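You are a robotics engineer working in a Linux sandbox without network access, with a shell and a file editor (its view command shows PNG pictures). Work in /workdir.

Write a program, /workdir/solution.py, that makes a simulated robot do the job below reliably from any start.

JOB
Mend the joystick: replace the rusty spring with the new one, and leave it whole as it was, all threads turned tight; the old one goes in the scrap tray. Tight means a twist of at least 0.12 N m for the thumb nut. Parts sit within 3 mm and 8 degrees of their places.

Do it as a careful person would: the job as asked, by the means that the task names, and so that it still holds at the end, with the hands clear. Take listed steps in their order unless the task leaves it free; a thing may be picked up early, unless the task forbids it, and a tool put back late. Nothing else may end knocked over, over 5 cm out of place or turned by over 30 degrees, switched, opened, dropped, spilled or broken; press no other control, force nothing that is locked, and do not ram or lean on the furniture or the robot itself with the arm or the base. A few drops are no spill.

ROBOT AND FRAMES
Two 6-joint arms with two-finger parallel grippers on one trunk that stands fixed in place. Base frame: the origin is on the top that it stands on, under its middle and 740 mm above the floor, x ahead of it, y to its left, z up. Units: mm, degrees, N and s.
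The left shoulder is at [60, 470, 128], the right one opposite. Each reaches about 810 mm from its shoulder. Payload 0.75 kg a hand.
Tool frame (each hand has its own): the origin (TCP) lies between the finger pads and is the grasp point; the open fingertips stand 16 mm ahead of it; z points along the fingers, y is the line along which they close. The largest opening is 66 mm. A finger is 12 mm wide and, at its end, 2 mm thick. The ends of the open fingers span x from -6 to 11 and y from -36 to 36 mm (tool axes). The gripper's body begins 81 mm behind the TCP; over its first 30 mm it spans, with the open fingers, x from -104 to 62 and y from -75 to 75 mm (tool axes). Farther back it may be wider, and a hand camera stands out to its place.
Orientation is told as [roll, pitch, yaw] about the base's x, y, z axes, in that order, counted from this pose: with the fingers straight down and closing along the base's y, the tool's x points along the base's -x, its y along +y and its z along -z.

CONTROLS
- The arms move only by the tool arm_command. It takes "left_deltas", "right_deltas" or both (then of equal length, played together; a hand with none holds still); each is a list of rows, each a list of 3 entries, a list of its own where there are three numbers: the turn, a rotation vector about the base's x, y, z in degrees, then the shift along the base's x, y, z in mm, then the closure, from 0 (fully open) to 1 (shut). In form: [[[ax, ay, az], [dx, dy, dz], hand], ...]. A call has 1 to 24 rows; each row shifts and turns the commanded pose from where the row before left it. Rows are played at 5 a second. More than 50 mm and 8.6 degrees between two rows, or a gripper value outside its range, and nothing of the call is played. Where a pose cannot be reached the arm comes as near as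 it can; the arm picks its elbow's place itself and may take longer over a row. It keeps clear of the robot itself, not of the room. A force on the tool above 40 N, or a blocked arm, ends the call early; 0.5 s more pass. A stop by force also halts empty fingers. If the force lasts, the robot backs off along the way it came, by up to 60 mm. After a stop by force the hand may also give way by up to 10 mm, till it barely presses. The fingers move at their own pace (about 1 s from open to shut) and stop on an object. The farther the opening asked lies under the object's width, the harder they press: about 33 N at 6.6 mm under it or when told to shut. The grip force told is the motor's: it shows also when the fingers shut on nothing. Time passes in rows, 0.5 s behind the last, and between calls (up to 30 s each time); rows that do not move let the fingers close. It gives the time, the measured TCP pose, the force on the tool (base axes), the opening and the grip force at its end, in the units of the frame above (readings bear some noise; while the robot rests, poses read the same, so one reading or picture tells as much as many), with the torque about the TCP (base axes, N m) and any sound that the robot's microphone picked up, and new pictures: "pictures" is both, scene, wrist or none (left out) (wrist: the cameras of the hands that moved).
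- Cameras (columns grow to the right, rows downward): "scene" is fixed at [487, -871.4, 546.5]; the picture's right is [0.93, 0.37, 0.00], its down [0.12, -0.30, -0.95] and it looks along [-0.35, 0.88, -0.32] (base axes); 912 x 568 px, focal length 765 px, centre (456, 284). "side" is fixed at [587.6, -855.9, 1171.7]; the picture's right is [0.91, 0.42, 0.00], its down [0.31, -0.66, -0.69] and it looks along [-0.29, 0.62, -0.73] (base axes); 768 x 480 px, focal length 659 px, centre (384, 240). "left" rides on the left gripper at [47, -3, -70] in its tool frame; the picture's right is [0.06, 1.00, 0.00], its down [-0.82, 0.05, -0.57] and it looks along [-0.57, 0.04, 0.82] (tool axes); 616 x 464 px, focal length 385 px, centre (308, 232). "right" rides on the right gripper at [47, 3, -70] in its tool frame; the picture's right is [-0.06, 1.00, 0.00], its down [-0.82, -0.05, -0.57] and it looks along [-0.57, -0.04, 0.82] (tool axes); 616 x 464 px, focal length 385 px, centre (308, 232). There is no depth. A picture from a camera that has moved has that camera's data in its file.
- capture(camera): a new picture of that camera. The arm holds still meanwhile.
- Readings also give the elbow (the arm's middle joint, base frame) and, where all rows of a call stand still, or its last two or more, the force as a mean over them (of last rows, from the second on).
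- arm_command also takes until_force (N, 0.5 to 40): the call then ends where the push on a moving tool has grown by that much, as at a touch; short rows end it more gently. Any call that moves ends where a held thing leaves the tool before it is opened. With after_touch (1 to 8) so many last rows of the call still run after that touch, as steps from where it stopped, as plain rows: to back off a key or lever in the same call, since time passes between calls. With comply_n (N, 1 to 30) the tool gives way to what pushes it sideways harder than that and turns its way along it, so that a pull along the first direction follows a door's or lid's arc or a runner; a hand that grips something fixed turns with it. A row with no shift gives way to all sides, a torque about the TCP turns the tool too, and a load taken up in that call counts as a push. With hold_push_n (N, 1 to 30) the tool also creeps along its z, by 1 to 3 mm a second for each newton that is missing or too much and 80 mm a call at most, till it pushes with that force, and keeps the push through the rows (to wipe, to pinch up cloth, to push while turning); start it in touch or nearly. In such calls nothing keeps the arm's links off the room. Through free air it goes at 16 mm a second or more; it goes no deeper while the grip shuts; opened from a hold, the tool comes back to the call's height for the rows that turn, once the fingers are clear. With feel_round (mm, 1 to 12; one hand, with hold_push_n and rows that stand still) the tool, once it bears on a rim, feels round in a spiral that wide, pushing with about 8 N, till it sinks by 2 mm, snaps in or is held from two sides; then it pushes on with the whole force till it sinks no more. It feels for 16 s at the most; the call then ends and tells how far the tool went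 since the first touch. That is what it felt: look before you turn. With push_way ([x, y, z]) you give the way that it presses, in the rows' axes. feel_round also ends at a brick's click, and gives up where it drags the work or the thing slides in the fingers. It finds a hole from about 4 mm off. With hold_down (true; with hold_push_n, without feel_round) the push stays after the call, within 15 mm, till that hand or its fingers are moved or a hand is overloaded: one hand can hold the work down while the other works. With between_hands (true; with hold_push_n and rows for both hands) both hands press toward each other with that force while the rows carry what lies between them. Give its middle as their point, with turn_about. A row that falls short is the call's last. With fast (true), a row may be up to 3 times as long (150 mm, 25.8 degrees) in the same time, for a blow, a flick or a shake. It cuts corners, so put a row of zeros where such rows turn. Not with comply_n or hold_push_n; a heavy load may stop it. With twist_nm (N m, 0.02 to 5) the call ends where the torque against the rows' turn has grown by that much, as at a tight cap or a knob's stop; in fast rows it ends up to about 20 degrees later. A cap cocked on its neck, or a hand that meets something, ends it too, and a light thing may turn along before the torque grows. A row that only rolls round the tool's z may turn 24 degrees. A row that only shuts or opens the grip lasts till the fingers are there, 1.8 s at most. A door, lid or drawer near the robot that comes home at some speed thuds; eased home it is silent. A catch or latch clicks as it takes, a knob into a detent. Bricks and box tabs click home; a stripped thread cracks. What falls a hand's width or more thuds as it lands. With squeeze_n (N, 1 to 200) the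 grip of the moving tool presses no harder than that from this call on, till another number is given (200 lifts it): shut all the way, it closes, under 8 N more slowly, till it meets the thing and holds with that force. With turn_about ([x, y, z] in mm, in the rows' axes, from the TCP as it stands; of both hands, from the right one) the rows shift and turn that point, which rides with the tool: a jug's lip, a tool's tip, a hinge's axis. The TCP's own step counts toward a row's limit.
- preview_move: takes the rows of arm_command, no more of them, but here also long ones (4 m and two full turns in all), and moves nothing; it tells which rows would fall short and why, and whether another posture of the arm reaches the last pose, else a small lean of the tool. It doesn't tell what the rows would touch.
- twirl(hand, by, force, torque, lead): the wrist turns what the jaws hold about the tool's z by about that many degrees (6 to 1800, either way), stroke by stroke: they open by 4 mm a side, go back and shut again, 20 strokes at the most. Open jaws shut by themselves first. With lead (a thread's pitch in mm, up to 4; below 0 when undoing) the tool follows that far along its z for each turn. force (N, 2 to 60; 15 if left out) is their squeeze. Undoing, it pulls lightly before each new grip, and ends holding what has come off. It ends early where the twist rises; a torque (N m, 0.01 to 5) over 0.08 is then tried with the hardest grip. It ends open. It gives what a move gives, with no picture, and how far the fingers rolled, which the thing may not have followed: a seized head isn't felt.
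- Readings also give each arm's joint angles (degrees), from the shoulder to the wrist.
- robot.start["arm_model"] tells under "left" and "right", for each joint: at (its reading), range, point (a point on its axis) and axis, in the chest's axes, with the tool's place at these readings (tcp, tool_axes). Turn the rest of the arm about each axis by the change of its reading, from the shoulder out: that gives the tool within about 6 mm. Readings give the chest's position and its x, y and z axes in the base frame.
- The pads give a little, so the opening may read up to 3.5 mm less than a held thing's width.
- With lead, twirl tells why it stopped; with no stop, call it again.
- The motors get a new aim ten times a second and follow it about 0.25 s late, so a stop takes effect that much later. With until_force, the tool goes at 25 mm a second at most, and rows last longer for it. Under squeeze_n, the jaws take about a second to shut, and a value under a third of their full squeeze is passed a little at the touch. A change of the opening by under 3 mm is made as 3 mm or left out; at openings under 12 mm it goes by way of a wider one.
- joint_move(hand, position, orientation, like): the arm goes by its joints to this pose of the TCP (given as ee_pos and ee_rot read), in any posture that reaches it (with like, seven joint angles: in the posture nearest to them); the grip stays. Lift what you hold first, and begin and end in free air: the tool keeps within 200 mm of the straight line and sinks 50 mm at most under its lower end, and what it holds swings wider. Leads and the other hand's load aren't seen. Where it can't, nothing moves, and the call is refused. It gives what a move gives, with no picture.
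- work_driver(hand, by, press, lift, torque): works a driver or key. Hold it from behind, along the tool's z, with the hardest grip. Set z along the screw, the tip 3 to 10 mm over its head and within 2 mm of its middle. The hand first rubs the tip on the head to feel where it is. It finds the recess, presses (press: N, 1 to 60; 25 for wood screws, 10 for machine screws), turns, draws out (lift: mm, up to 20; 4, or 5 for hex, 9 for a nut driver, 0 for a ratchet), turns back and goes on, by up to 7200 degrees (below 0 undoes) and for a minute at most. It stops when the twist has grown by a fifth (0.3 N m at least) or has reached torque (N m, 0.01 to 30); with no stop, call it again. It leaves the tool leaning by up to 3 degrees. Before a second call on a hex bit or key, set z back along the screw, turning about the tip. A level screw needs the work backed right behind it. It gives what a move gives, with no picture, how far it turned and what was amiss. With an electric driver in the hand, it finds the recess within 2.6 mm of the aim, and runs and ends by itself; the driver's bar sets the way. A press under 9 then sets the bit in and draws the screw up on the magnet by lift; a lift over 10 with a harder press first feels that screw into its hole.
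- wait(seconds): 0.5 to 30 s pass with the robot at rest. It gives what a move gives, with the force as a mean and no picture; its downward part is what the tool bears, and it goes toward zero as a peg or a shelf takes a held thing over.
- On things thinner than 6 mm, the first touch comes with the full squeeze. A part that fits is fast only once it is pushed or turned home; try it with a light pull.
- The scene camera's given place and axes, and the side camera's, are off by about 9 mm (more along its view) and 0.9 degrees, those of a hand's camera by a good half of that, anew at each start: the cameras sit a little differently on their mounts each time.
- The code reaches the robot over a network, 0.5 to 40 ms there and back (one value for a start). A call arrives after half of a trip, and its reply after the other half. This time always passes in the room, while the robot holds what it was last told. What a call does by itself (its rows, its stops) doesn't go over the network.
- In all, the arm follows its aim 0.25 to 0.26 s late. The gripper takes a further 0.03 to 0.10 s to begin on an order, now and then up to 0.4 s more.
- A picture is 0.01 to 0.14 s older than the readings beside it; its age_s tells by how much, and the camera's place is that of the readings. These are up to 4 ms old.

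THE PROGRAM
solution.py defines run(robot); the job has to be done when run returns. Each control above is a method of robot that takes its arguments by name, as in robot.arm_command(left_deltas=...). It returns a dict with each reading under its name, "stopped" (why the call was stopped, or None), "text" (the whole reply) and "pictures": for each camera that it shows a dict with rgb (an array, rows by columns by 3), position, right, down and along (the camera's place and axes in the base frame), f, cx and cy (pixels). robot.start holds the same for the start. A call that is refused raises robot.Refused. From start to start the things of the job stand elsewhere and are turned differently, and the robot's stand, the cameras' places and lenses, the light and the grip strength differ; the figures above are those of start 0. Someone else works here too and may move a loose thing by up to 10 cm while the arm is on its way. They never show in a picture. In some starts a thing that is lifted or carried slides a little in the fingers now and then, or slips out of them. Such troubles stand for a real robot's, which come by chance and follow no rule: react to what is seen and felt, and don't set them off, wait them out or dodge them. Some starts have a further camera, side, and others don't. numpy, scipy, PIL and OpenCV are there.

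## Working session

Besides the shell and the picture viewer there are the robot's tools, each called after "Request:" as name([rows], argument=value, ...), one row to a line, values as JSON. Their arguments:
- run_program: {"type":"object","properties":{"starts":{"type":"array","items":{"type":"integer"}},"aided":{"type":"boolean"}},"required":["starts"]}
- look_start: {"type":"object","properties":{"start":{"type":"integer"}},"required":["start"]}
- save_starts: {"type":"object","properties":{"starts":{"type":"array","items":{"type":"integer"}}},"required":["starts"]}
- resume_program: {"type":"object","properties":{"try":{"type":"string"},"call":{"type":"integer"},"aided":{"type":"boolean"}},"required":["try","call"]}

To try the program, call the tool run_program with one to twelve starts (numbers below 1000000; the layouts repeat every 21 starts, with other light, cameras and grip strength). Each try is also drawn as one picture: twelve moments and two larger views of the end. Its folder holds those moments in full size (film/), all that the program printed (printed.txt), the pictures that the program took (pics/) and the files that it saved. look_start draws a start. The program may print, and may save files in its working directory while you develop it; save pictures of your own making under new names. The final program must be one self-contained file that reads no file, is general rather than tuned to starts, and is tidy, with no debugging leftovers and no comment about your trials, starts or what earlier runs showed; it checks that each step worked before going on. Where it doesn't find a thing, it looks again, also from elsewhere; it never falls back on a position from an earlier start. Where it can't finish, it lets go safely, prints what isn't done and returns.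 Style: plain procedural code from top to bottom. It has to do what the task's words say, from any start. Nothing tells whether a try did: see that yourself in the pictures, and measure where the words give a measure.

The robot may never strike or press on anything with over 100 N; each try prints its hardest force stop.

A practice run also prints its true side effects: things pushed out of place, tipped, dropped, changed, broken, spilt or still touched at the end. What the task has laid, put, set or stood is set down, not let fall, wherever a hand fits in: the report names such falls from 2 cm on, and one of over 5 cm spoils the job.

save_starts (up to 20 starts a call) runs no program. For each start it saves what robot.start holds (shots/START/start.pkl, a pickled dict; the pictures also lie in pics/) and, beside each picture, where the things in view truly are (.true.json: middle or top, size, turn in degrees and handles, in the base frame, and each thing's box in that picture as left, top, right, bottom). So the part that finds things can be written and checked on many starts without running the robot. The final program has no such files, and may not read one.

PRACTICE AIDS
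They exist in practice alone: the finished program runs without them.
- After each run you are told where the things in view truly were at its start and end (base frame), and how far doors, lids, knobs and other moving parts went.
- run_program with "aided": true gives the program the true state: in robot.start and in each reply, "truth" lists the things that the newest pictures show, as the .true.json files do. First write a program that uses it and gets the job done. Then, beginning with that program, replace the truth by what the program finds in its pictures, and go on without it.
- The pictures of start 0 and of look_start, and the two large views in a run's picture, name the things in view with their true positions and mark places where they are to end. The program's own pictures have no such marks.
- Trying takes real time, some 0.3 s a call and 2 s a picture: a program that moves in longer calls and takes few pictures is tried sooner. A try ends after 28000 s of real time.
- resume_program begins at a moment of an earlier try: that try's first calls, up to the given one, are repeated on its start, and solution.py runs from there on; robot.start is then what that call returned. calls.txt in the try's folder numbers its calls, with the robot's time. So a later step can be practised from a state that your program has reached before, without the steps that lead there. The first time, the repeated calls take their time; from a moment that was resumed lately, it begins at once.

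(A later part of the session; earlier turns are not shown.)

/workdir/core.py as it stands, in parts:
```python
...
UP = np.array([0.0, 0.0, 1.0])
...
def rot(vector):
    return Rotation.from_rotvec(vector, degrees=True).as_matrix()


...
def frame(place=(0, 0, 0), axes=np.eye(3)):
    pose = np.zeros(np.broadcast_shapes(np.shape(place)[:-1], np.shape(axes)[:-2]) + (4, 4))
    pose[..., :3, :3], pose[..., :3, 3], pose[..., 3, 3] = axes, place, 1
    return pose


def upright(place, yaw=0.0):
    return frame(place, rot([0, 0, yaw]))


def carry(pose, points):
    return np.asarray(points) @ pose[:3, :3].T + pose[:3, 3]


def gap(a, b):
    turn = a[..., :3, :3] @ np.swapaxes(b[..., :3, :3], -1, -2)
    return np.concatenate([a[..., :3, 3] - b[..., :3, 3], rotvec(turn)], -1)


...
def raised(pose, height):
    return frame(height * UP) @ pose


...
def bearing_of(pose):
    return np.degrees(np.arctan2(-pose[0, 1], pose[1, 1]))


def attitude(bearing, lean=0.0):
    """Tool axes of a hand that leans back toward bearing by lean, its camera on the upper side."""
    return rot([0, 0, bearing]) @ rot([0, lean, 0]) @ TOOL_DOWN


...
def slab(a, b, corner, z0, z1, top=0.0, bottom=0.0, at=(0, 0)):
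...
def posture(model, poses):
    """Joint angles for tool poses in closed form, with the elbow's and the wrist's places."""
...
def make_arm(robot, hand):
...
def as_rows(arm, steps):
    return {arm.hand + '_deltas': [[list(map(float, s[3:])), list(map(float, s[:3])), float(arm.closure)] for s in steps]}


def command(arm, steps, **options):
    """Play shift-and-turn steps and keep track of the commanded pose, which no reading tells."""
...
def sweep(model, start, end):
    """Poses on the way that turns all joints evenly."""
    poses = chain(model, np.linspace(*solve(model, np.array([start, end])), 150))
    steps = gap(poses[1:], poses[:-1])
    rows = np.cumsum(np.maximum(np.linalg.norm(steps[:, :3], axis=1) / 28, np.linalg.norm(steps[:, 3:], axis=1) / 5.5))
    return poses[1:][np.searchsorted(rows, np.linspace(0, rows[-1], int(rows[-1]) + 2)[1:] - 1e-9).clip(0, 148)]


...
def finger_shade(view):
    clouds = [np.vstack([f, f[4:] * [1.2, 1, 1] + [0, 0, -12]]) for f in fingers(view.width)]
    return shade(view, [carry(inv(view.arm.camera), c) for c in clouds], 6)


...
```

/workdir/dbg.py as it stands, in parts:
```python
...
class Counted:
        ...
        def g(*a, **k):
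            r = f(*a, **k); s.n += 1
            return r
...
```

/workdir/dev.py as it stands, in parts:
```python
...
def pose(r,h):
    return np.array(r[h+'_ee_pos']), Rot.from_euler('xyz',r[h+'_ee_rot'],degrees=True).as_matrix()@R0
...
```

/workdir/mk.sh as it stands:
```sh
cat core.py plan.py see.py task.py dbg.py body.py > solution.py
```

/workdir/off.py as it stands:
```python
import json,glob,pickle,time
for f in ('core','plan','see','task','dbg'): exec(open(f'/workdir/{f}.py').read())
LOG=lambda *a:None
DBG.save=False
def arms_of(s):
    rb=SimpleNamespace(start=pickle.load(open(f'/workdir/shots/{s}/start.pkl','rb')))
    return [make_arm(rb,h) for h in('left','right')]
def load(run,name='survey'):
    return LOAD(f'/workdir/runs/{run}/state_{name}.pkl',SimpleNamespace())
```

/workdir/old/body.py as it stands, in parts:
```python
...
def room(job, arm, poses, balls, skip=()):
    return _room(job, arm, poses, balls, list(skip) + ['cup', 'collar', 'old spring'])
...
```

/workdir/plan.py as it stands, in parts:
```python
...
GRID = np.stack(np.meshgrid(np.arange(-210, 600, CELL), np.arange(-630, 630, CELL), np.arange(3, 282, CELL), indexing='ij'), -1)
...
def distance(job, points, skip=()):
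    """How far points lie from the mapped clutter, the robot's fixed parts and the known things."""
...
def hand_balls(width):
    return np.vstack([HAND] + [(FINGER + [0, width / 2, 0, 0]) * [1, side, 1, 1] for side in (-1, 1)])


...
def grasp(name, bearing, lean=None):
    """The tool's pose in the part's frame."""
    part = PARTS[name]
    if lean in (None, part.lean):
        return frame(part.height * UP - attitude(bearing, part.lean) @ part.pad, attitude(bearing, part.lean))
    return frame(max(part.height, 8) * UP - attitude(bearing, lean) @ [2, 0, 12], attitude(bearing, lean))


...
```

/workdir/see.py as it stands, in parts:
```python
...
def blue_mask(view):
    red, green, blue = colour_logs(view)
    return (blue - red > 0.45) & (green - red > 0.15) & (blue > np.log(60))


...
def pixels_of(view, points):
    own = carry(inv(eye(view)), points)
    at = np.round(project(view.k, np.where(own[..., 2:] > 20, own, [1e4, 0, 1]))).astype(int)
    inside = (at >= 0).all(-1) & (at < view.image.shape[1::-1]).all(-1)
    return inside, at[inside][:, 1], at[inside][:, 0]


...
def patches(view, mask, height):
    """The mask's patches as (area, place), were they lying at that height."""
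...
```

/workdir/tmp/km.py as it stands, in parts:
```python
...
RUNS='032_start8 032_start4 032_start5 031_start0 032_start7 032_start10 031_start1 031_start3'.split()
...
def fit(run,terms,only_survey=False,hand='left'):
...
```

```bash
cd /workdir && cat > tmp/km2.py <<'E'
exec(open('/workdir/tmp/km.py').read().split("if __name__")[0])
np.set_printoptions(precision=2)
B=[(0,3),(0,4)]; BP=B+[(0,0),(0,1),(0,2)]
base=[fit(r,BP) for r in RUNS]
for r,b in zip(RUNS,base): print(r,'%.0f'%b[0],b[1][:13],b[1][16:],b[2])
for t in [('sag',1),('sag',2),('sag',3),('sag',4)]+[('gain',i) for i in (0,2,3,4)]+[(1,3),(3,3),(3,5),(3,0),(3,2),(5,0),(5,1),(5,2)]:
    fs=[fit(r,BP+[t]) for r in RUNS]
    print(t,'gain',np.array([b[0]-f[0] for b,f in zip(base,fs)]).round(0),'val',np.array([f[1][-1] for f in fs]).round(1))
for terms in ([],B,B+[(0,2)]):
    print(terms)
    for r in RUNS:
        f=fit(r,terms,True); g=f[3]; print('  ',r,'rms z,tilt',np.sqrt((g[:,2:5]**2).mean(0)),'max',abs(g[:,2:5]).max(0),f[1][16:],f[1][13:16])
E
python3 tmp/km2.py
```

```text
032_start8 13 [-0.37 -0.58 -0.55  1.11  1.5   3.67  0.47  0.03  0.09  0.22 -0.2  -0.23  0.44] [-0.2   0.83  1.65  1.97 -0.16] [0.32 0.68 0.76 0.08 0.07]
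032_start4 14 [ 0.03 -0.19 -0.38 -0.22  0.37  3.43 -0.15  0.05 -0.31  0.17  0.59 -0.21  0.64] [ 0.08  0.34 -0.91  0.2   0.82] [0.42 0.5  0.72 0.07 0.13]
032_start5 12 [ 0.75  0.46 -0.3  -2.31 -0.91 -2.13 -0.14  0.24 -0.25  0.25  0.52 -0.13  0.56] [ 0.06 -0.29 -3.52 -1.18  0.45] [0.28 0.5  0.67 0.07 0.09]
031_start0 16 [-2.22  0.33 -0.04  6.78  0.67 -0.07  0.31 -0.17  0.01 -0.23  0.01  0.17  0.7 ] [-0.45 -0.52  3.07  5.4  -0.02] [0.52 0.4  0.68 0.11 0.08]
032_start7 19 [-1.75  0.15 -0.09  5.09  1.54 -2.8   0.4   0.4   0.16  0.37 -0.02 -0.22  0.58] [-0.46  0.03  4.69  4.19  0.87] [0.52 0.68 0.81 0.05 0.12]
032_start10 10 [-0.83  0.    0.01  2.32  0.38  1.79  0.12  0.06 -0.05  0.14  0.19 -0.22  0.39] [ 0.04 -0.08  1.58  1.8   1.34] [0.25 0.39 0.83 0.06 0.09]
031_start1 13 [ 0.16 -0.21 -0.38 -0.58  1.63  2.25  0.67 -0.04  0.09 -0.07 -0.49 -0.09  0.57] [ 0.15  0.29  3.54 -0.05  0.1 ] [0.3  0.42 0.74 0.06 0.1 ]
031_start3 17 [ 0.7   0.15 -1.06 -2.05  1.36  2.22 -0.02  0.26 -0.09  0.59  0.38 -0.59  0.81] [ 0.1   0.47  0.56 -0.52  0.03] [0.29 0.39 0.92 0.07 0.09]
('sag', 1) gain [0. 1. 0. 0. 0. 0. 0. 0.] val [ 0.  -0.1 -0.   0.   0.  -0.1 -0.  -0.1]
('sag', 2) gain [0. 1. 1. 0. 0. 1. 0. 0.] val [0.1 0.5 0.4 0.2 0.2 0.4 0.4 0.4]
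('sag', 3) gain [0. 1. 1. 0. 0. 0. 0. 0.] val [-0.  -0.2 -0.1 -0.  -0.  -0.1 -0.1 -0.1]
('sag', 4) gain [0. 0. 0. 0. 0. 0. 0. 0.] val [-0.1  0.2  0.1 -0.1 -0.1  0.1 -0.   0. ]
('gain', 0) gain [0. 0. 0. 1. 0. 0. 0. 0.] val [ 0.2  0.2  0.2  0.3  0.2  0.1 -0.   0. ]
('gain', 2) gain [0. 0. 0. 0. 0. 0. 0. 0.] val [-0.1  0.2  0.1  0.1 -0.   0.2 -0.   0.1]
('gain', 3) gain [0. 1. 0. 0. 0. 0. 0. 0.] val [ 0.  -0.4 -0.2 -0.1  0.  -0.1 -0.2 -0.2]
('gain', 4) gain [0. 0. 0. 0. 0. 0. 0. 0.] val [-0.  -0.1 -0.1 -0.2 -0.1 -0.1 -0.  -0. ]
(1, 3) gain [3. 1. 1. 0. 3. 1. 0. 1.] val [0.4 0.2 0.3 0.  0.4 0.2 0.2 0.2]
(3, 3) gain [0. 0. 0. 0. 0. 0. 0. 0.] val [-0.  -0.   0.   0.2  0.1 -0.  -0.1 -0.1]
(3, 5) gain [0. 0. 0. 0. 0. 0. 0. 0.] val [-0.1 -0.1 -0.1 -0.1  0.  -0.1 -0.  -0.1]
(3, 0) gain [2. 0. 0. 0. 2. 1. 0. 0.] val [-2.7 -1.1 -0.7 -1.  -2.5 -1.5 -0.8 -0.8]
(3, 2) gain [0. 1. 0. 0. 0. 0. 0. 0.] val [ 0.3  1.4  0.8 -0.1  0.1  0.3  0.   0.9]
(5, 0) gain [0. 0. 0. 0. 0. 1. 1. 0.] val [-0.8 -1.  -0.7  0.1 -0.8 -1.5 -1.6 -1.1]
(5, 1) gain [0. 0. 0. 0. 0. 1. 0. 0.] val [-0.1 -0.5 -0.4 -0.2 -0.6 -0.8 -0.5 -0.7]
(5, 2) gain [0. 0. 0. 0. 0. 0. 0. 0.] val [-0.6  0.5  0.1 -0.  -0.8 -0.3 -0.7  0.3]
[]
   032_start8 rms z,tilt [0.72 0.22 0.68] max [1.   0.43 1.19] [] [-5.91 -2.7   0.54]
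   032_start4 rms z,tilt [0.62 0.16 0.25] max [1.11 0.28 0.42] [] [0.19 0.28 0.33]
   032_start5 rms z,tilt [0.54 0.1  0.24] max [1.09 0.18 0.48] [] [9.3  2.74 0.39]
   031_start0 rms z,tilt [0.67 0.15 0.26] max [1.56 0.36 0.56] [] [-15.33  -8.15  -2.35]
   032_start7 rms z,tilt [0.67 0.08 0.18] max [1.9  0.17 0.31] [] [-16.05  -6.19  -1.46]
   032_start10 rms z,tilt [0.62 0.06 0.12] max [1.55 0.17 0.33] [] [-6.92 -2.04 -0.91]
   031_start1 rms z,tilt [0.57 0.11 0.23] max [1.29 0.18 0.47] [] [-2.87  0.85  0.56]
   031_start3 rms z,tilt [0.41 0.17 0.4 ] max [0.84 0.33 0.68] [] [2.49 0.57 1.23]
[(0, 3), (0, 4)]
   032_start8 rms z,tilt [0.47 0.09 0.08] max [0.81 0.21 0.19] [-0.14  0.83] [-4.35 -2.23 -0.35]
   032_start4 rms z,tilt [0.81 0.08 0.19] max [1.53 0.15 0.47] [0.06 0.44] [ 1.15  0.54 -0.08]
   032_start5 rms z,tilt [0.5  0.07 0.11] max [0.86 0.13 0.24] [ 0.07 -0.25] [8.74 2.72 0.65]
   031_start0 rms z,tilt [0.64 0.13 0.1 ] max [1.17 0.49 0.25] [-0.48 -0.5 ] [-17.37  -8.46  -2.28]
   032_start7 rms z,tilt [0.53 0.11 0.13] max [1.51 0.22 0.24] [-0.41 -0.09] [-16.28  -6.17  -1.49]
   032_start10 rms z,tilt [0.6  0.05 0.1 ] max [1.48 0.14 0.3 ] [-0.   -0.06] [-7.03 -2.07 -0.84]
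   031_start1 rms z,tilt [0.59 0.07 0.12] max [1.24 0.17 0.32] [0.15 0.31] [-2.51  0.95  0.27]
   031_start3 rms z,tilt [0.55 0.1  0.1 ] max [1.16 0.23 0.24] [0.1  0.49] [3.44 1.26 0.72]
[(0, 3), (0, 4), (0, 2)]
   032_start8 rms z,tilt [0.58 0.09 0.08] max [1.21 0.23 0.21] [-0.16  0.83 -0.76] [-4.38 -1.83 -0.35]
   032_start4 rms z,tilt [0.85 0.08 0.19] max [1.6  0.15 0.47] [ 0.06  0.44 -0.17] [ 1.14  0.63 -0.08]
   032_start5 rms z,tilt [0.49 0.07 0.11] max [0.85 0.13 0.24] [ 0.08 -0.25  0.03] [8.74 2.71 0.65]
   031_start0 rms z,tilt [0.89 0.14 0.1 ] max [1.67 0.49 0.25] [-0.51 -0.49 -1.21] [-17.52  -7.76  -2.31]
   032_start7 rms z,tilt [0.46 0.1  0.13] max [1.15 0.2  0.24] [-0.4  -0.08  0.7 ] [-16.2   -6.55  -1.5 ]
   032_start10 rms z,tilt [0.41 0.06 0.11] max [0.92 0.11 0.32] [ 0.02 -0.07  1.29] [-6.87 -2.73 -0.83]
   031_start1 rms z,tilt [0.62 0.07 0.12] max [1.44 0.18 0.31] [ 0.14  0.31 -0.42] [-2.54  1.18  0.27]
   031_start3 rms z,tilt [0.79 0.1  0.11] max [1.59 0.26 0.24] [ 0.08  0.49 -0.98] [3.35 1.79 0.71]
```

```bash
cd /workdir && grep hint runs/032_start2/log.txt | head -8 | cut -c1-140; cat > tmp/r6.py <<'E'
exec(open('/workdir/off.py').read())
for run,hand in (('032_start9','right'),('032_start6','left')):
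    job = load(run,'failed')
    arm = [a for a in job.arms if a.hand==hand][0]
    print(run,arm.pose[:3,3], bearing_of(arm.pose), arm.angles, arm.offsets, {k:v[:2,3] for k,v in job.places.items()})
L=pickle.load(open('runs/032_start6/log.pkl','rb'))
for c in L[-22:]:
    print(c['time_s'],c['pose'][:3,3],np.array(c['left_joint angles']),c['text'].split('\n')[0][:160] if ('reach' in c['text'] or c['stopped']) else '')
print(L[-8]['text'])
E
python3 tmp/r6.py; python3 - <<'E'
import cv2,glob,numpy as np
fs=sorted(glob.glob('/workdir/runs/032_start2/pics/0[0-6]*_*t.png'))
fs=[f for f in fs if '000' not in f][:12]
ims=[cv2.resize(cv2.imread(f),None,fx=.6,fy=.6) for f in fs]
cv2.imwrite('/workdir/tmp/m.png',np.vstack([np.hstack(ims[i:i+4]) for i in (0,4,8)]))
E
```

```text
032_start9 [161.9  94.9 313.7] -48.975023039613184 [ 68.1  38.5  23.9  36.5  94.3 127.7] [-0.1  0.6 -0.7 -0.6  0.1 -0.4] {'joystick': array([156.4, 103.2]), 'tray': array([223.6, 400.9]), 'cap': array([293.4,  52.7]), 'nut': array([222.5, 252.3]), 'head': array([292.8, 179.6]), 'grip': array([114.3, -36.2]), 'rest': array([-119.9,  287.6]), 'collar': array([  6.7, 270.7]), 'cup': array([ 23.4, 179.6]), 'old spring': array([211. , 400.5])}
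032_start6 [ 71.9 332.6  71.9] -110.54003899510559 [ 97.    0.  135.5  -6.7  87.7  -6.9] [ 0.7  0.1 -0.3 -2.   0.6 -2.4] {'joystick': array([148.1, 150.6]), 'tray': array([  80.9, -150.7]), 'new spring': array([ 76.9, 341.3]), 'cap': array([295. ,  88.1]), 'nut': array([294. ,  18.9]), 'head': array([113.1, -18.8]), 'grip': array([276. , 179.1]), 'rest': array([238.8, 467.4]), 'collar': array([220.9, -37.1]), 'cup': array([167.6, 305.4]), 'old spring': array([  79.9, -150.4])}
712.0 [ 299.5 -422.8  371.7] [-16.  -27.6   0.   95.4  36.6 100.2 115.4] 
713.1 [ 300.1 -421.2  371. ] [-16.  -27.6   0.   95.4  36.6 100.2 115.4] 
715.6 [251.2 364.3 319.5] [  9.8 -26.    0.  100.1  23.1 105.5  88.5] 
718.3 [194.3 342.4 279.1] [ 36.2 -24.6   0.  105.7   8.6 110.6  60.3] 
720.8 [148.3 341.3 261.8] [ 63.7 -23.5   0.  110.6  -5.6 116.3  31.4] 
723.3 [117.7 339.7 261.4] [ 92.2 -21.6   0.  115.5 -20.4 122.1   2.9] 
725.8 [ 71.4 330.4  74.9] [ 97.2  -0.5   0.  135.   -6.7  88.3  -6.5] 
727.0 [ 70.3 329.9  74.5] [ 97.2   0.1   0.  134.7  -6.5  88.6  -6.5] 
728.6 [ 72.  331.3  46. ] [ 97.2   4.3   0.  136.8  -6.9  81.9  -6. ] time_s: 728.6
729.3 [ 71.9 331.2  45.9] [ 97.2   4.4   0.  136.8  -6.9  81.9  -6. ] time_s: 729.3
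730.1 [ 71.9 331.2  45.9] [ 97.2   4.4   0.  136.8  -6.9  81.9  -6. ] time_s: 730.1
730.8 [ 71.9 331.2  45.9] [ 97.2   4.4   0.  136.8  -6.9  81.9  -6. ] time_s: 730.8
731.5 [ 71.9 331.2  45.9] [ 97.2   4.4   0.  136.8  -6.9  81.9  -6. ] time_s: 731.5
732.2 [ 71.9 331.2  45.9] [ 97.2   4.4   0.  136.8  -6.9  81.9  -6. ] time_s: 732.2
732.9 [ 71.9 331.2  45.9] [ 97.2   4.4   0.  136.8  -6.9  81.9  -6. ] time_s: 732.9
733.6 [ 71.9 331.2  45.9] [ 97.2   4.4   0.  136.8  -6.9  81.9  -6. ] time_s: 733.6
734.4 [ 71.9 331.2  45.9] [ 97.2   4.4   0.  136.8  -6.9  81.9  -6. ] time_s: 734.4
735.9 [ 72.  331.4  45.4] [ 97.1   4.4   0.  136.9  -6.9  81.7  -5.7] 
737.4 [ 72.2 331.4  45.4] [ 97.    4.4   0.  136.9  -6.9  81.7  -5.7] 
738.9 [ 71.9 332.5  71.9] [ 97.    0.    0.  135.5  -6.7  87.7  -6.9] 
739.6 [ 71.9 332.6  71.9] [ 97.    0.    0.  135.5  -6.7  87.7  -6.9] 
740.5 [ 71.9 332.6  71.9] [ 97.    0.    0.  135.5  -6.7  87.7  -6.9] 
time_s: 732.9
left_ee_pos: [66.9, 333.1, 43.8]
left_ee_rot: [0.4, 43.4, -106.6]
left_ft_force: [-1.8, -0.4, 3.6]
left_ft_torque: [0.14, 0.06, 0.02]
left_gripper_width: 52.2
left_grip_force: 0.1
left_joint angles: [97.2, 4.4, 0.0, 136.8, -6.9, 81.9, -6.0]
left_elbow: [50.1, 388.0, 423.0]
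left hand out of reach, approached as far as the arm can: row 1 (row 1: the arm would meet the robot's body; short by 5.0 mm and 0.0 degrees)
right_ee_pos: [299.0, -421.0, 369.5]
right_ee_rot: [-1.1, 35.8, -120.1]
right_ft_force: [-3.6, -0.5, -3.0]
right_ft_torque: [-0.1, -0.11, -0.02]
right_gripper_width: 51.8
right_grip_force: 0.2
right_joint angles: [-16.4, -27.9, 0.0, 96.3, 35.7, 100.7, 113.6]
right_elbow: [-23.8, -444.8, 421.0]
left joints allow a turn about the tool's z of: [0.0, -70.0]
chest position: [0.1, 0.0, 128.0]
chest axes: [[1.0, 0.0, 0.0], [0.0, 1.0, 0.0], [0.0, 0.0, 1.0]]Traceback (most recent call last):
  File "<stdin>", line 5, in <module>
    return _nx.concatenate(arrs, 0, dtype=dtype, casting=casting)
           ~~~~~~~~~~~~~~~^^^^^^^^^^^^^^^^^^^^^^^^^^^^^^^^^^^^^^^
ValueError: all the input array dimensions except for the concatenation axis must match exactly, but along dimension 1, the array at index 0 has size 1480 and the array at index 2 has size 1110
```

View /workdir/tmp/m.png

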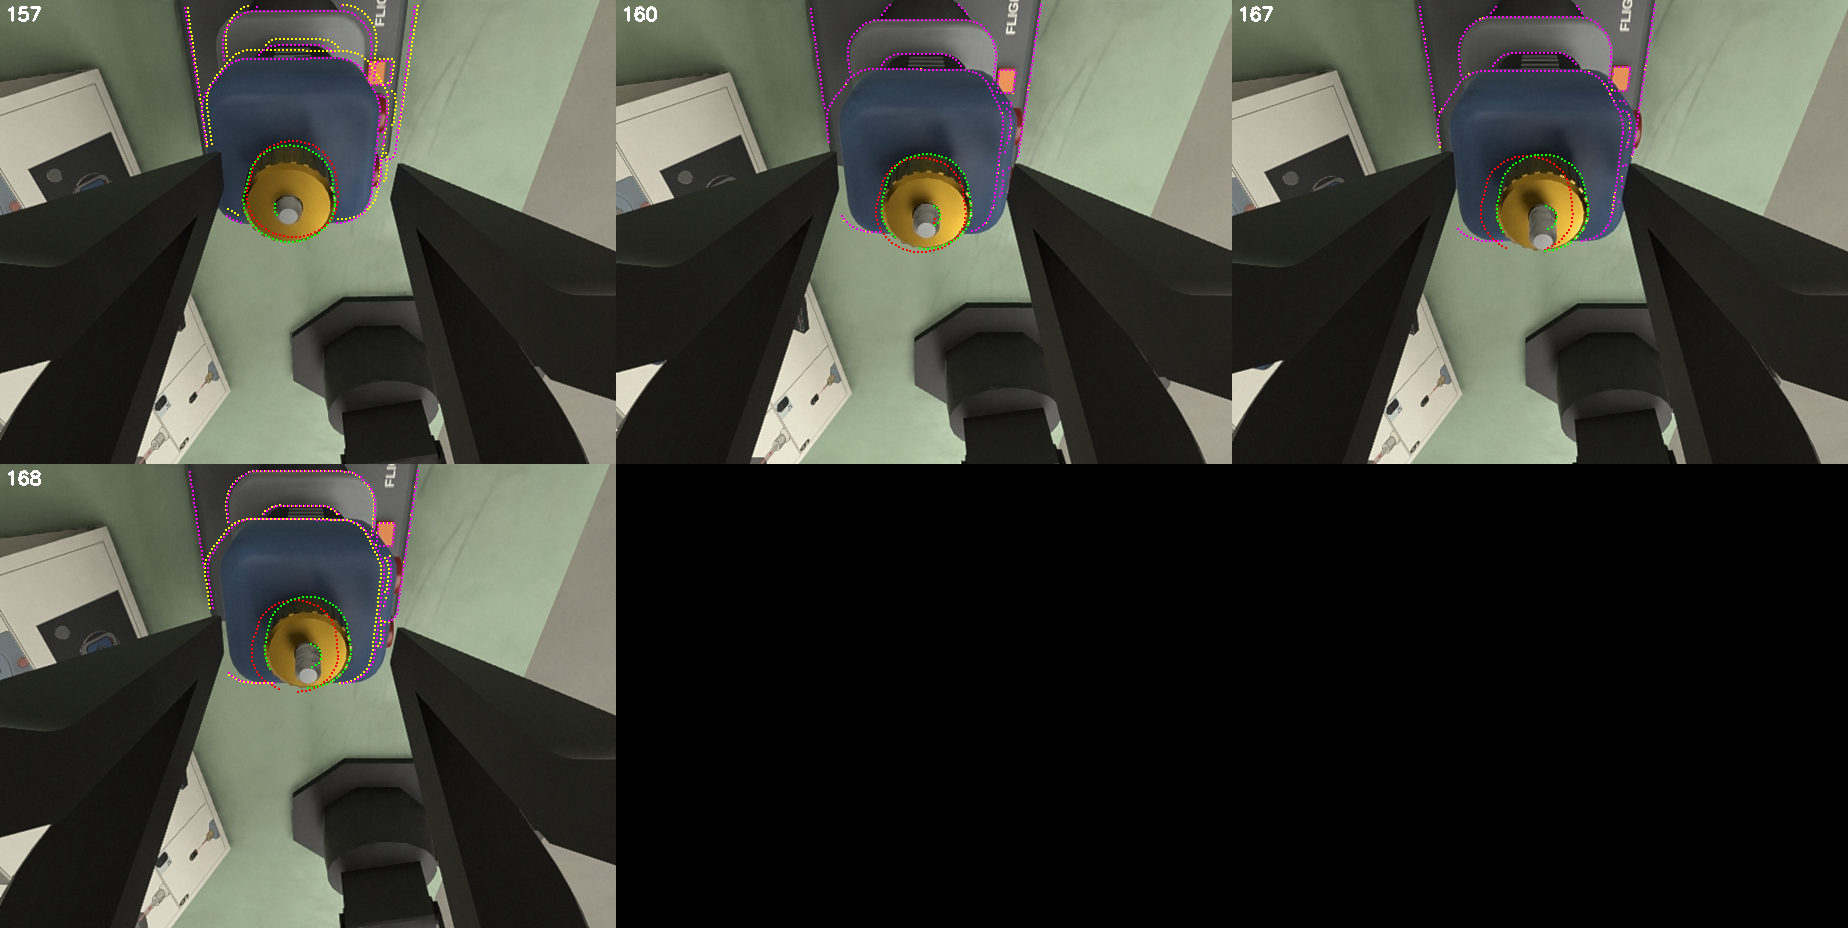

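```bash
cd /workdir && python3 - <<'E'
exec(open('/workdir/off.py').read())
job=load('032_start2')
vs=job.views[2:6]+job.views[10:12]
ims=[]
for v in vs:
    im=v.rgb[:,:,::-1].copy(); m=blue_mask(v); im[m&((np.indices(m.shape).sum(0)%4)==0)]=(0,0,255); ims.append(cv2.resize(im,None,fx=.6,fy=.6))
    print(v.number,[(round(a),p[:2].round()) for a,p in patches(v,m,212) if a>100])
cv2.imwrite('/workdir/tmp/m.png',np.vstack([np.hstack(ims[i:i+3]) for i in (0,3)]))
E
```

```text
2 [(290, array([117., 182.]))]
3 []
4 []
5 []
10 []
11 []
```

View /workdir/tmp/m.png

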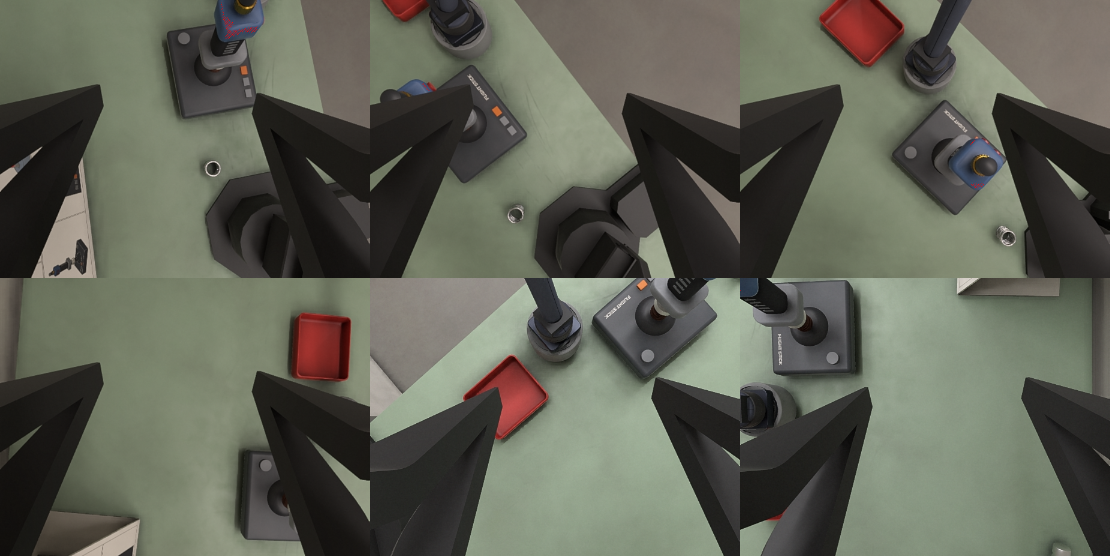

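```bash
cd /workdir && ls shots/2/pics | head -12 | tr '\n' ' '; cat > tmp/col.py <<'E'
exec(open('/workdir/off.py').read())
np.set_printoptions(precision=2)
def logs(rgb): return np.log(cv2.GaussianBlur(rgb.astype(np.float32),(0,0),1.2)+12)
for run in sorted(glob.glob('/workdir/runs/03[12]_*')):
    run=run.split('/')[-1]; job=load(run)
    if 'joystick' not in job.places: job.places['joystick']=upright((100,150,0),-90)
    for arm in job.arms:
        vs=[v for v in job.views[:12] if v.arm is arm]
        px=np.concatenate([logs(v.rgb)[::4,::4][finger_shade(v)[::4,::4]==0] for v in vs])
        g=px[:,1]-(px[:,0]+px[:,2])/2
        ref=np.median(px[g>np.percentile(g,50)],0)
        H=[];T=[]
        for v in job.views:
            if v.arm is not arm: continue
            fs=finger_shade(v)
            for out,pts in ((H,carry(job.places['joystick'],slab(32,36,6,220,220))),(T,carry(job.places['tray'],slab(80,60,6,4,4)) if 'tray' in job.places else np.zeros((1,3)))):
                _,r,c=pixels_of(v,pts); ok=fs[r,c]==0
                if ok.sum()>50: out.append(np.median(logs(v.rgb)[r[ok],c[ok]],0)-ref)
        H=np.array(H);T=np.array(T)
        f=lambda X,a,b: np.percentile(X[:,a]-X[:,b],[20,80]) if len(X) else None
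        print(run[4:],arm.hand[0],'ref',ref,'green %.2f'%(ref[1]-(ref[0]+ref[2])/2),'was %.2f'%getattr(arm,'table_green',0),'head b-r',f(H,2,0),'b-g',f(H,2,1),'b %.2f'%(np.median(H[:,2]) if len(H) else 0),'tray r-g',f(T,0,1))
E
python3 tmp/col.py
```

```text
000_left.json 000_left.png 000_left.true.json 000_right.json 000_right.png 000_right.true.json 000_scene.json 000_scene.png 000_scene.true.json 000_side.json 000_side.png 000_side.true.json start0 l ref [5.16 5.27 5.15] green 0.12 was 0.12 head b-r [0.32 0.53] b-g [0.31 0.4 ] b -0.05 tray r-g [0.89 1.1 ]
start0 r ref [5.18 5.28 5.14] green 0.12 was 0.13 head b-r [0.47 0.56] b-g [0.38 0.42] b -0.14 tray r-g [1.05 1.14]
start1 l ref [4.86 4.97 4.83] green 0.12 was 0.12 head b-r [0.47 0.56] b-g [0.4  0.44] b -0.11 tray r-g [1.04 1.15]
start1 r ref [5.02 5.12 4.98] green 0.11 was 0.11 head b-r [0.41 0.45] b-g [0.33 0.42] b 0.06 tray r-g [0.73 0.86]
start3 l ref [4.75 4.9  4.72] green 0.16 was 0.16 head b-r [0.47 0.56] b-g [0.4  0.44] b 0.02 tray r-g [1.01 1.1 ]
start3 r ref [5.07 5.12 4.91] green 0.13 was 0.12 head b-r [0.37 0.45] b-g [0.34 0.39] b 0.18 tray r-g [0.78 0.83]
start5 l ref [4.84 4.99 4.85] green 0.14 was 0.15 head b-r [0.5  0.56] b-g [0.42 0.43] b -0.03 tray r-g [1.08 1.15]
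start5 r ref [5.06 5.19 5.06] green 0.13 was 0.13 head b-r [0.4  0.52] b-g [0.33 0.42] b 0.07 tray r-g [0.78 0.9 ]
start10 l ref [5.05 5.18 5.06] green 0.13 was 0.13 head b-r [0.48 0.56] b-g [0.4  0.43] b -0.04 tray r-g [1.04 1.13]
start10 r ref [5.12 5.2  5.05] green 0.11 was 0.11 head b-r [0.38 0.52] b-g [0.3  0.42] b 0.06 tray r-g [0.75 0.87]
start2 l ref [4.89 4.95 4.78] green 0.12 was 0.00 head b-r [-0.11  0.29] b-g [-0.    0.39] b -0.15 tray r-g None
start2 r ref [5.02 5.1  4.97] green 0.11 was 0.00 head b-r None b-g None b 0.00 tray r-g None
start4 l ref [4.99 5.08 4.92] green 0.12 was 0.12 head b-r [0.48 0.57] b-g [0.4  0.43] b -0.04 tray r-g [1.03 1.13]
start4 r ref [5.04 5.16 5.04] green 0.12 was 0.12 head b-r [0.4 0.5] b-g [0.32 0.41] b 0.07 tray r-g [0.76 0.88]
start5 l ref [4.83 4.98 4.83] green 0.15 was 0.15 head b-r [0.52 0.56] b-g [0.41 0.44] b 0.01 tray r-g [1.08 1.14]
start5 r ref [5.08 5.21 5.08] green 0.13 was 0.13 head b-r [0.4  0.52] b-g [0.32 0.42] b 0.10 tray r-g [0.78 0.96]
start6 l ref [5.02 5.13 4.97] green 0.13 was 0.13 head b-r [0.5  0.57] b-g [0.38 0.43] b -0.08 tray r-g [1.02 1.13]
start6 r ref [5.13 5.22 5.07] green 0.12 was 0.12 head b-r [0.35 0.49] b-g [0.32 0.4 ] b 0.09 tray r-g [0.73 0.83]
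start7 l ref [4.88 4.98 4.85] green 0.12 was 0.12 head b-r [0.45 0.56] b-g [0.4  0.43] b -0.03 tray r-g [1.07 1.13]
start7 r ref [4.99 5.12 5.  ] green 0.13 was 0.13 head b-r [0.38 0.51] b-g [0.32 0.41] b 0.05 tray r-g [0.77 0.9 ]
start8 l ref [4.95 5.04 4.85] green 0.14 was 0.14 head b-r [0.48 0.56] b-g [0.39 0.43] b -0.05 tray r-g [1.06 1.12]
start8 r ref [5.17 5.29 5.14] green 0.13 was 0.13 head b-r [0.41 0.49] b-g [0.33 0.4 ] b 0.09 tray r-g [0.72 0.85]
start9 l ref [5.   5.14 5.04] green 0.12 was 0.12 head b-r [0.38 0.53] b-g [0.33 0.41] b 0.03 tray r-g [0.92 1.05]
start9 r ref [5.15 5.24 5.1 ] green 0.11 was 0.12 head b-r [0.46 0.55] b-g [0.39 0.43] b -0.17 tray r-g [0.84 1.08]
```

```bash
cd /workdir && python3 - <<'E'
import json,glob,numpy as np
for s in range(21):
    T={}
    for f in glob.glob(f'shots/{s}/pics/*.true.json'):
        d=json.load(open(f)); d=d if isinstance(d,list) else d.get('things',d)
        for t in (d if isinstance(d,list) else [dict(v,name=k) for k,v in d.items()]): T[t['name']]=t
    p=T['new spring']['middle'][:2]; j=T['joystick base']['middle'][:2] if 'joystick base' in T else None; l=T.get('joystick leaflet',{}).get('middle',[0,0])[:2]
    print(s,p,round(np.hypot(p[0]-60,p[1]-470)),j,l,end=' | ')
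E
cp body.py tmp/body_main.py; cat > tmp/body_probe.py <<'E'
def run(robot):
    arm = make_arm(robot, 'left')
    for width in (52, 40):
      arm.closure = 1 - width / 66
      command(arm, [np.zeros(6)] * 6)
      for lean, turn, h in ((44, 0, 18), (44, 0, 26), (44, 40, 18), (44, -40, 18), (20, 0, 18), (0, 0, 18), (0, 0, 26), (0, 90, 18), (-20, 0, 18)):
        out = []
        for az in (-150, -125, -105, -90, -80, -70, -60, -45, -20, 0):
            d = rot([0, 0, az]) @ [1, 0, 0]
            pose = lambda r, up=0: frame(np.array([60, 470, 0]) + d * r + (h + up) * UP - attitude(az + turn, lean) @ [2, 0, 12], attitude(az + turn, lean))
            path = np.concatenate([sweep(arm.model, arm.aim, pose(200, 100))[::-5][::-1][-8:], [pose(r) for r in range(170, 95, -5)]])
            steps = gap(path, np.concatenate([[arm.aim], path[:-1]]))
            try: text = robot.preview_move(**as_rows(arm, steps))['text']
            except robot.Refused as e: text = str(e)
            m = re.search(r'\(row (\d+): ([^;]*); short by ([\d.]+)', text)
            out.append('%3d%s' % (170 - 5 * (int(m[1]) - (len(path) - 15) - 1) + float(m[3]), 'b' if 'body' in m[2] else '?') if m else text[:12])
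        print(width, lean, turn, h, ' '.join(out))
E
cat core.py plan.py dbg.py tmp/body_probe.py > solution.py
```

```text
Traceback (most recent call last):
  File "<stdin>", line 7, in <module>
KeyError: 'middle'
```

Request:
run_program(starts=[6])

```text
start 6: the program ran to its end; ended at 6 s after 182 calls; force stops 0; side effects: none; picture: runs/033_start6/film.png
truly, at the start (base frame, mm): new spring middle [78.0, 340.0, 15.0], turned 112.0 degrees; spring cup middle [150.0, 150.0, 88.0], turned -90.0 degrees; spacer collar middle [150.0, 150.0, 104.0], turned -90.0 degrees; hand rest middle [150.0, 150.0, 120.0], turned -90.0 degrees; rubber grip middle [150.0, 150.0, 158.0], turned -90.0 degrees; stick head middle [148.0, 150.0, 204.0], turned -90.0 degrees; thumb nut middle [150.0, 150.0, 229.0], turned -90.0 degrees; end cap middle [150.0, 150.0, 246.0], turned -90.0 degrees; rusty spring middle [150.0, 150.0, 65.0], turned -90.0 degrees; joystick leaflet middle [480.0, 362.0, 133.0], turned -105.0 degrees; pliers middle [453.0, -393.0, 8.0], turned -75.0 degrees; joystick base middle [150.0, 150.0, 123.0], turned -90.0 degrees; torch middle [600.0, -350.0, 22.0], turned -100.0 degrees
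truly, at the end (base frame, mm): new spring middle [78.0, 340.0, 15.0], turned 112.0 degrees; spring cup middle [150.0, 150.0, 88.0], turned -90.0 degrees; spacer collar middle [150.0, 150.0, 104.0], turned -90.0 degrees; hand rest middle [150.0, 150.0, 120.0], turned -90.0 degrees; rubber grip middle [150.0, 150.0, 158.0], turned -90.0 degrees; stick head middle [148.0, 150.0, 204.0], turned -90.0 degrees; thumb nut middle [150.0, 150.0, 229.0], turned -90.0 degrees; end cap middle [150.0, 150.0, 246.0], turned -90.0 degrees; rusty spring middle [150.0, 150.0, 65.0], turned -90.0 degrees; joystick leaflet middle [480.0, 362.0, 133.0], turned -105.0 degrees; pliers middle [453.0, -393.0, 8.0], turned -75.0 degrees; joystick base middle [150.0, 150.0, 123.0], turned -90.0 degrees; torch middle [600.0, -350.0, 22.0], turned -100.0 degrees
52 44 0 18 241b 110b 110b 109b 107b 109b 113b 113b 113b 111b
52 44 0 26 239b 115b 115b 114b 111b 114b 117b 119b 120b 116b
52 44 40 18 155b 133b 127b 120b 126b 131b 137b 138b 127b 133b
52 44 -40 18 251b 155b 132b 132b 129b 125b 119b 129b 136b 132b
52 20 0 18 242b 117b 116b 115b 112b 115b 119b 120b 121b 117b
52 0 0 18 245b 136b 135b 136b 134b 136b 139b 140b 141b 138b
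52 0 0 26 240b 135b 134b 136b 134b 134b 137b 138b 139b 137b
52 0 90 18 230b 169b 169b 164b 161b 163b 167b 173b 169b 166b
52 -20 0 18 248b 183b 182b 180b 182b 181b 177b 178b 179b 181b
40 44 0 18 207b 112b 111b 110b 107b 109b 113b 114b 115b 111b
40 44 0 26 207b 116b 116b 115b 112b 114b 118b 121b 121b 116b
40 44 40 18 153b 131b 125b 117b 122b 128b 134b 136b 126b 129b
40 44 -40 18 241b 155b 129b 129b 126b 121b 117b 129b 134b 127b
40 20 0 18 231b 118b 118b 116b 113b 115b 119b 121b 122b 117b
40 0 0 18 239b 138b 137b 137b 135b 136b 140b 142b 143b 139b
40 0 0 26 233b 137b 137b 137b 134b 134b 138b 140b 141b 138b
40 0 90 18 228b 162b 163b 159b 156b 157b 161b 165b 164b 160b
40 -20 0 18 244b 183b 182b 180b 182b 181b 177b 178b 179b 181b
```

```bash
cd /workdir && cp tmp/body_main.py body.py && sh mk.sh && cat > tmp/g.py <<'E'
exec(open('/workdir/off.py').read())
T="""52 44 0 18 241b 110b 110b 109b 107b 109b 113b 113b 113b 111b
52 44 0 26 239b 115b 115b 114b 111b 114b 117b 119b 120b 116b
52 44 40 18 155b 133b 127b 120b 126b 131b 137b 138b 127b 133b
52 44 -40 18 251b 155b 132b 132b 129b 125b 119b 129b 136b 132b
52 20 0 18 242b 117b 116b 115b 112b 115b 119b 120b 121b 117b
52 0 0 18 245b 136b 135b 136b 134b 136b 139b 140b 141b 138b
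52 0 90 18 230b 169b 169b 164b 161b 163b 167b 173b 169b 166b
52 -20 0 18 248b 183b 182b 180b 182b 181b 177b 178b 179b 181b
40 44 40 18 153b 131b 125b 117b 122b 128b 134b 136b 126b 129b"""
arms=arms_of(6); arm=arms[0]
job=SimpleNamespace(arms=arms,places={},stacked=[],clutter=np.full(GRID.shape[:3],500.))
for l in T.split('\n'):
    w=l.split(); width,lean,turn,h=map(int,w[:4]); out=[]
    for az,r in list(zip((-150,-125,-105,-90,-80,-70,-60,-45,-20,0),w[4:]))[1:]:
        d=rot([0,0,az])@[1,0,0]; P=frame(np.array([60,470,0])+d*int(r[:-1])+h*UP-attitude(az+turn,lean)@[2,0,12],attitude(az+turn,lean))
        b=hand_balls(width); s=distance(job,carry(P,b[:,:3]))-b[:,3]; a=posture(arm.model,P)[0]
        out.append('%3d/%2d/%3d'%(s.min(),s.argmin(),a[2]))
    print(w[:4],' '.join(out))
job=load('032_start6','install_newspring'); arm=[a for a in job.arms if a.hand=='left'][0]
for lean in (44,20,0):
  print(lean,[(b,int(room(job,arm,np.array([raised(job.places['new spring']@grasp('new spring',b,lean),h) for h in (0,30,60)]),hand_balls(52),['new spring']).min())) for b in range(220,330,10)])
E
python3 tmp/g.py; python3 - <<'E'
import json,glob,numpy as np
for s in range(21):
    T={}
    for f in glob.glob(f'/workdir/shots/{s}/pics/*.true.json'):
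        d=json.load(open(f))
        d=d if isinstance(d,list) else d.get('things',d)
        for t in (d if isinstance(d,list) else [dict(v,name=k) for k,v in d.items()]): T[t['name']]=t
    g=lambda n:[round(x) for x in next((v for k,v in T.get(n,{}).items() if 'middle' in k),[0,0])[:2]]
    p=g('new spring'); print(s,p,round(np.hypot(p[0]-60,p[1]-470)),g('thumb nut'),g('joystick leaflet'),end=' | ')
E
```

```text
['52', '44', '0', '18']   0/14/140   0/ 9/140   0/ 9/140  -2/ 9/140   0/14/140   2/ 9/139   2/ 9/139   2/14/139   1/ 9/139
['52', '44', '0', '26']   9/14/138   9/ 9/138   8/ 9/138   6/14/139   8/ 9/138  10/ 9/138  12/ 9/137  12/14/137   9/ 9/138
['52', '44', '40', '18']   3/14/138  -1/14/139  -3/14/141  -2/14/140   1/14/139   7/14/137   8/14/137  -1/14/139   3/14/138
['52', '44', '-40', '18']  21/12/134   2/ 9/138   2/ 9/138   0/ 9/139  -2/ 9/140  -3/ 9/141   0/ 9/139   6/ 9/138   2/ 9/138
['52', '20', '0', '18']   6/14/150   5/ 9/150   4/ 9/150   2/ 9/151   4/ 9/150   8/ 9/150   9/14/149  10/14/149   6/ 9/150
['52', '0', '0', '18']  17/12/158  17/ 4/158  17/ 4/158  17/ 4/158  17/ 4/158  19/ 4/157  19/ 4/157  20/ 4/157  18/ 4/158
['52', '0', '90', '18']  25/15/153  25/15/153  21/15/154  18/15/154  20/15/154  23/15/153  29/15/152  25/15/153  22/15/153
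['52', '-20', '0', '18']  16/ 4/163  15/ 4/163  13/ 4/164  15/ 4/163  14/ 4/164  11/ 4/164  11/ 4/164  12/ 4/164  14/ 4/164
['40', '44', '40', '18']   4/14/139   0/14/140  -3/14/141  -2/14/140   1/14/139   7/14/138   9/14/138   0/14/140   2/14/139
44 [(220, -14), (230, 0), (240, 4), (250, 9), (260, -3), (270, -25), (280, -25), (290, -25), (300, -25), (310, -25), (320, -25)]
20 [(220, -20), (230, 0), (240, 4), (250, 9), (260, 13), (270, 18), (280, 19), (290, 14), (300, 10), (310, 5), (320, 1)]
0 [(220, -166), (230, -165), (240, -165), (250, -164), (260, -164), (270, -163), (280, -163), (290, -164), (300, -164), (310, -165), (320, -165)]
0 [0, 0] 474 [0, 0] [0, 0] | 1 [0, 0] 474 [0, 0] [0, 0] | 2 [0, 0] 474 [0, 0] [0, 0] | 3 [0, 0] 474 [0, 0] [0, 0] | 4 [0, 0] 474 [0, 0] [0, 0] | 5 [0, 0] 474 [0, 0] [0, 0] | 6 [0, 0] 474 [0, 0] [0, 0] | 7 [0, 0] 474 [0, 0] [0, 0] | 8 [0, 0] 474 [0, 0] [0, 0] | 9 [0, 0] 474 [0, 0] [0, 0] | 10 [0, 0] 474 [0, 0] [0, 0] | 11 [0, 0] 474 [0, 0] [0, 0] | 12 [0, 0] 474 [0, 0] [0, 0] | 13 [0, 0] 474 [0, 0] [0, 0] | 14 [0, 0] 474 [0, 0] [0, 0] | 15 [0, 0] 474 [0, 0] [0, 0] | 16 [0, 0] 474 [0, 0] [0, 0] | 17 [0, 0] 474 [0, 0] [0, 0] | 18 [0, 0] 474 [0, 0] [0, 0] | 19 [0, 0] 474 [0, 0] [0, 0] | 20 [0, 0] 474 [0, 0] [0, 0] | 
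```

```bash
cd /workdir && python3 - <<'E'
import re,glob,numpy as np
for f in sorted(glob.glob('runs/03[012]_*/log.txt')):
    prev=''; out=[]
    for l in open(f):
        m=re.search(r'v(\d+) t\d+\] (hold|spot) ([a-z ]+) \[([\d., ]+)\] \[(.*)\]',l)
        if m:
            g=np.array(m[5].split(),float); q=max(map(float,m[4].split(',')))
            if (m[2]=='hold' and (np.linalg.norm(g[:3])>3.2 or abs(g[3:]).max()>3) and 'down' not in prev) or (m[2]=='spot' and np.linalg.norm(g[:2])>6.5) or q<0.45: out.append(f'v{m[1]} {m[2]} {m[3]} q{q} {g[:4]}')
        if 'hunted' in l or 'heard' in l and 'snap' not in l and 'pop' not in l: out.append(l.strip()[:90])
        prev=l
    print(f[5:16],'; '.join(out)[:700])
E
```

```text
030_start0/ v26 hold cap q q1.0 [-1.   1.  -3.4  1.3]
030_start1/ v69 hold old spring q q0.96 [-0.1 -1.2 -1.3 -3.3]
030_start3/ 
030_start5/ v78 hold cup q q0.95 [ 0.1  0.  -1.7 -3.2]
031_start0/ v26 hold cap q1.0 [-0.9  1.  -3.4  0.1]; v79 spot cup q0.1 [26.2 16.5  0.3  0. ]; [l c631 v80 t853] hunted cup [ 36.2  54.8   0.    0.    0.  -80. ]; v127 hold cap q1.0 [-1.   0.  -3.1  1.5]
031_start1/ 
031_start3/ v81 spot cup q0.03 [-0.1 -0.2 -0.   0. ]; [l c630 v82 t815] hunted cup [ -6.  -64.9   0.    0.    0.  140. ]
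031_start5/ 
032_start10 
032_start2/ 
032_start4/ v79 hold new spring q0.42 [ 0.2  0.3 -1.  -0. ]
032_start5/ v73 hold new spring q0.75 [-0.1 -1.5 -0.9 -3.3]; v75 hold new spring q0.43 [ 0.1  0.1 -0.4 -0.1]; v86 hold collar q0.69 [ 0.1 -0.  -3.5  0. ]; v96 spot grip q0.14 [ -9.  -24.1   0.2   0. ]; [l c760 v97 t1017] hunted grip [  6.8 -75.8   0.    0.    0.    1.7]
032_start6/ 
032_start7/ 
032_start8/ v51 hold grip q0.82 [ 0.1  0.6 -6.   0.9]; v97 hold collar q1.0 [ 0.8  0.3  3.2 -0. ]
032_start9/ v26 hold cap q1.0 [-0.4  1.4 -3.1  0.1]; v69 spot tray q0.88 [-0.  23.7 -3.  -0.3]; v76 hold new spring q0.36 [-0.3 -0.2  0.3  0. ]; v78 hold new spring q0.4 [ 0.2 -0.1 -0.5 -0.1]; v84 hold new spring q0.44 [-0.2  0.1 -0.9 -0. ]
```

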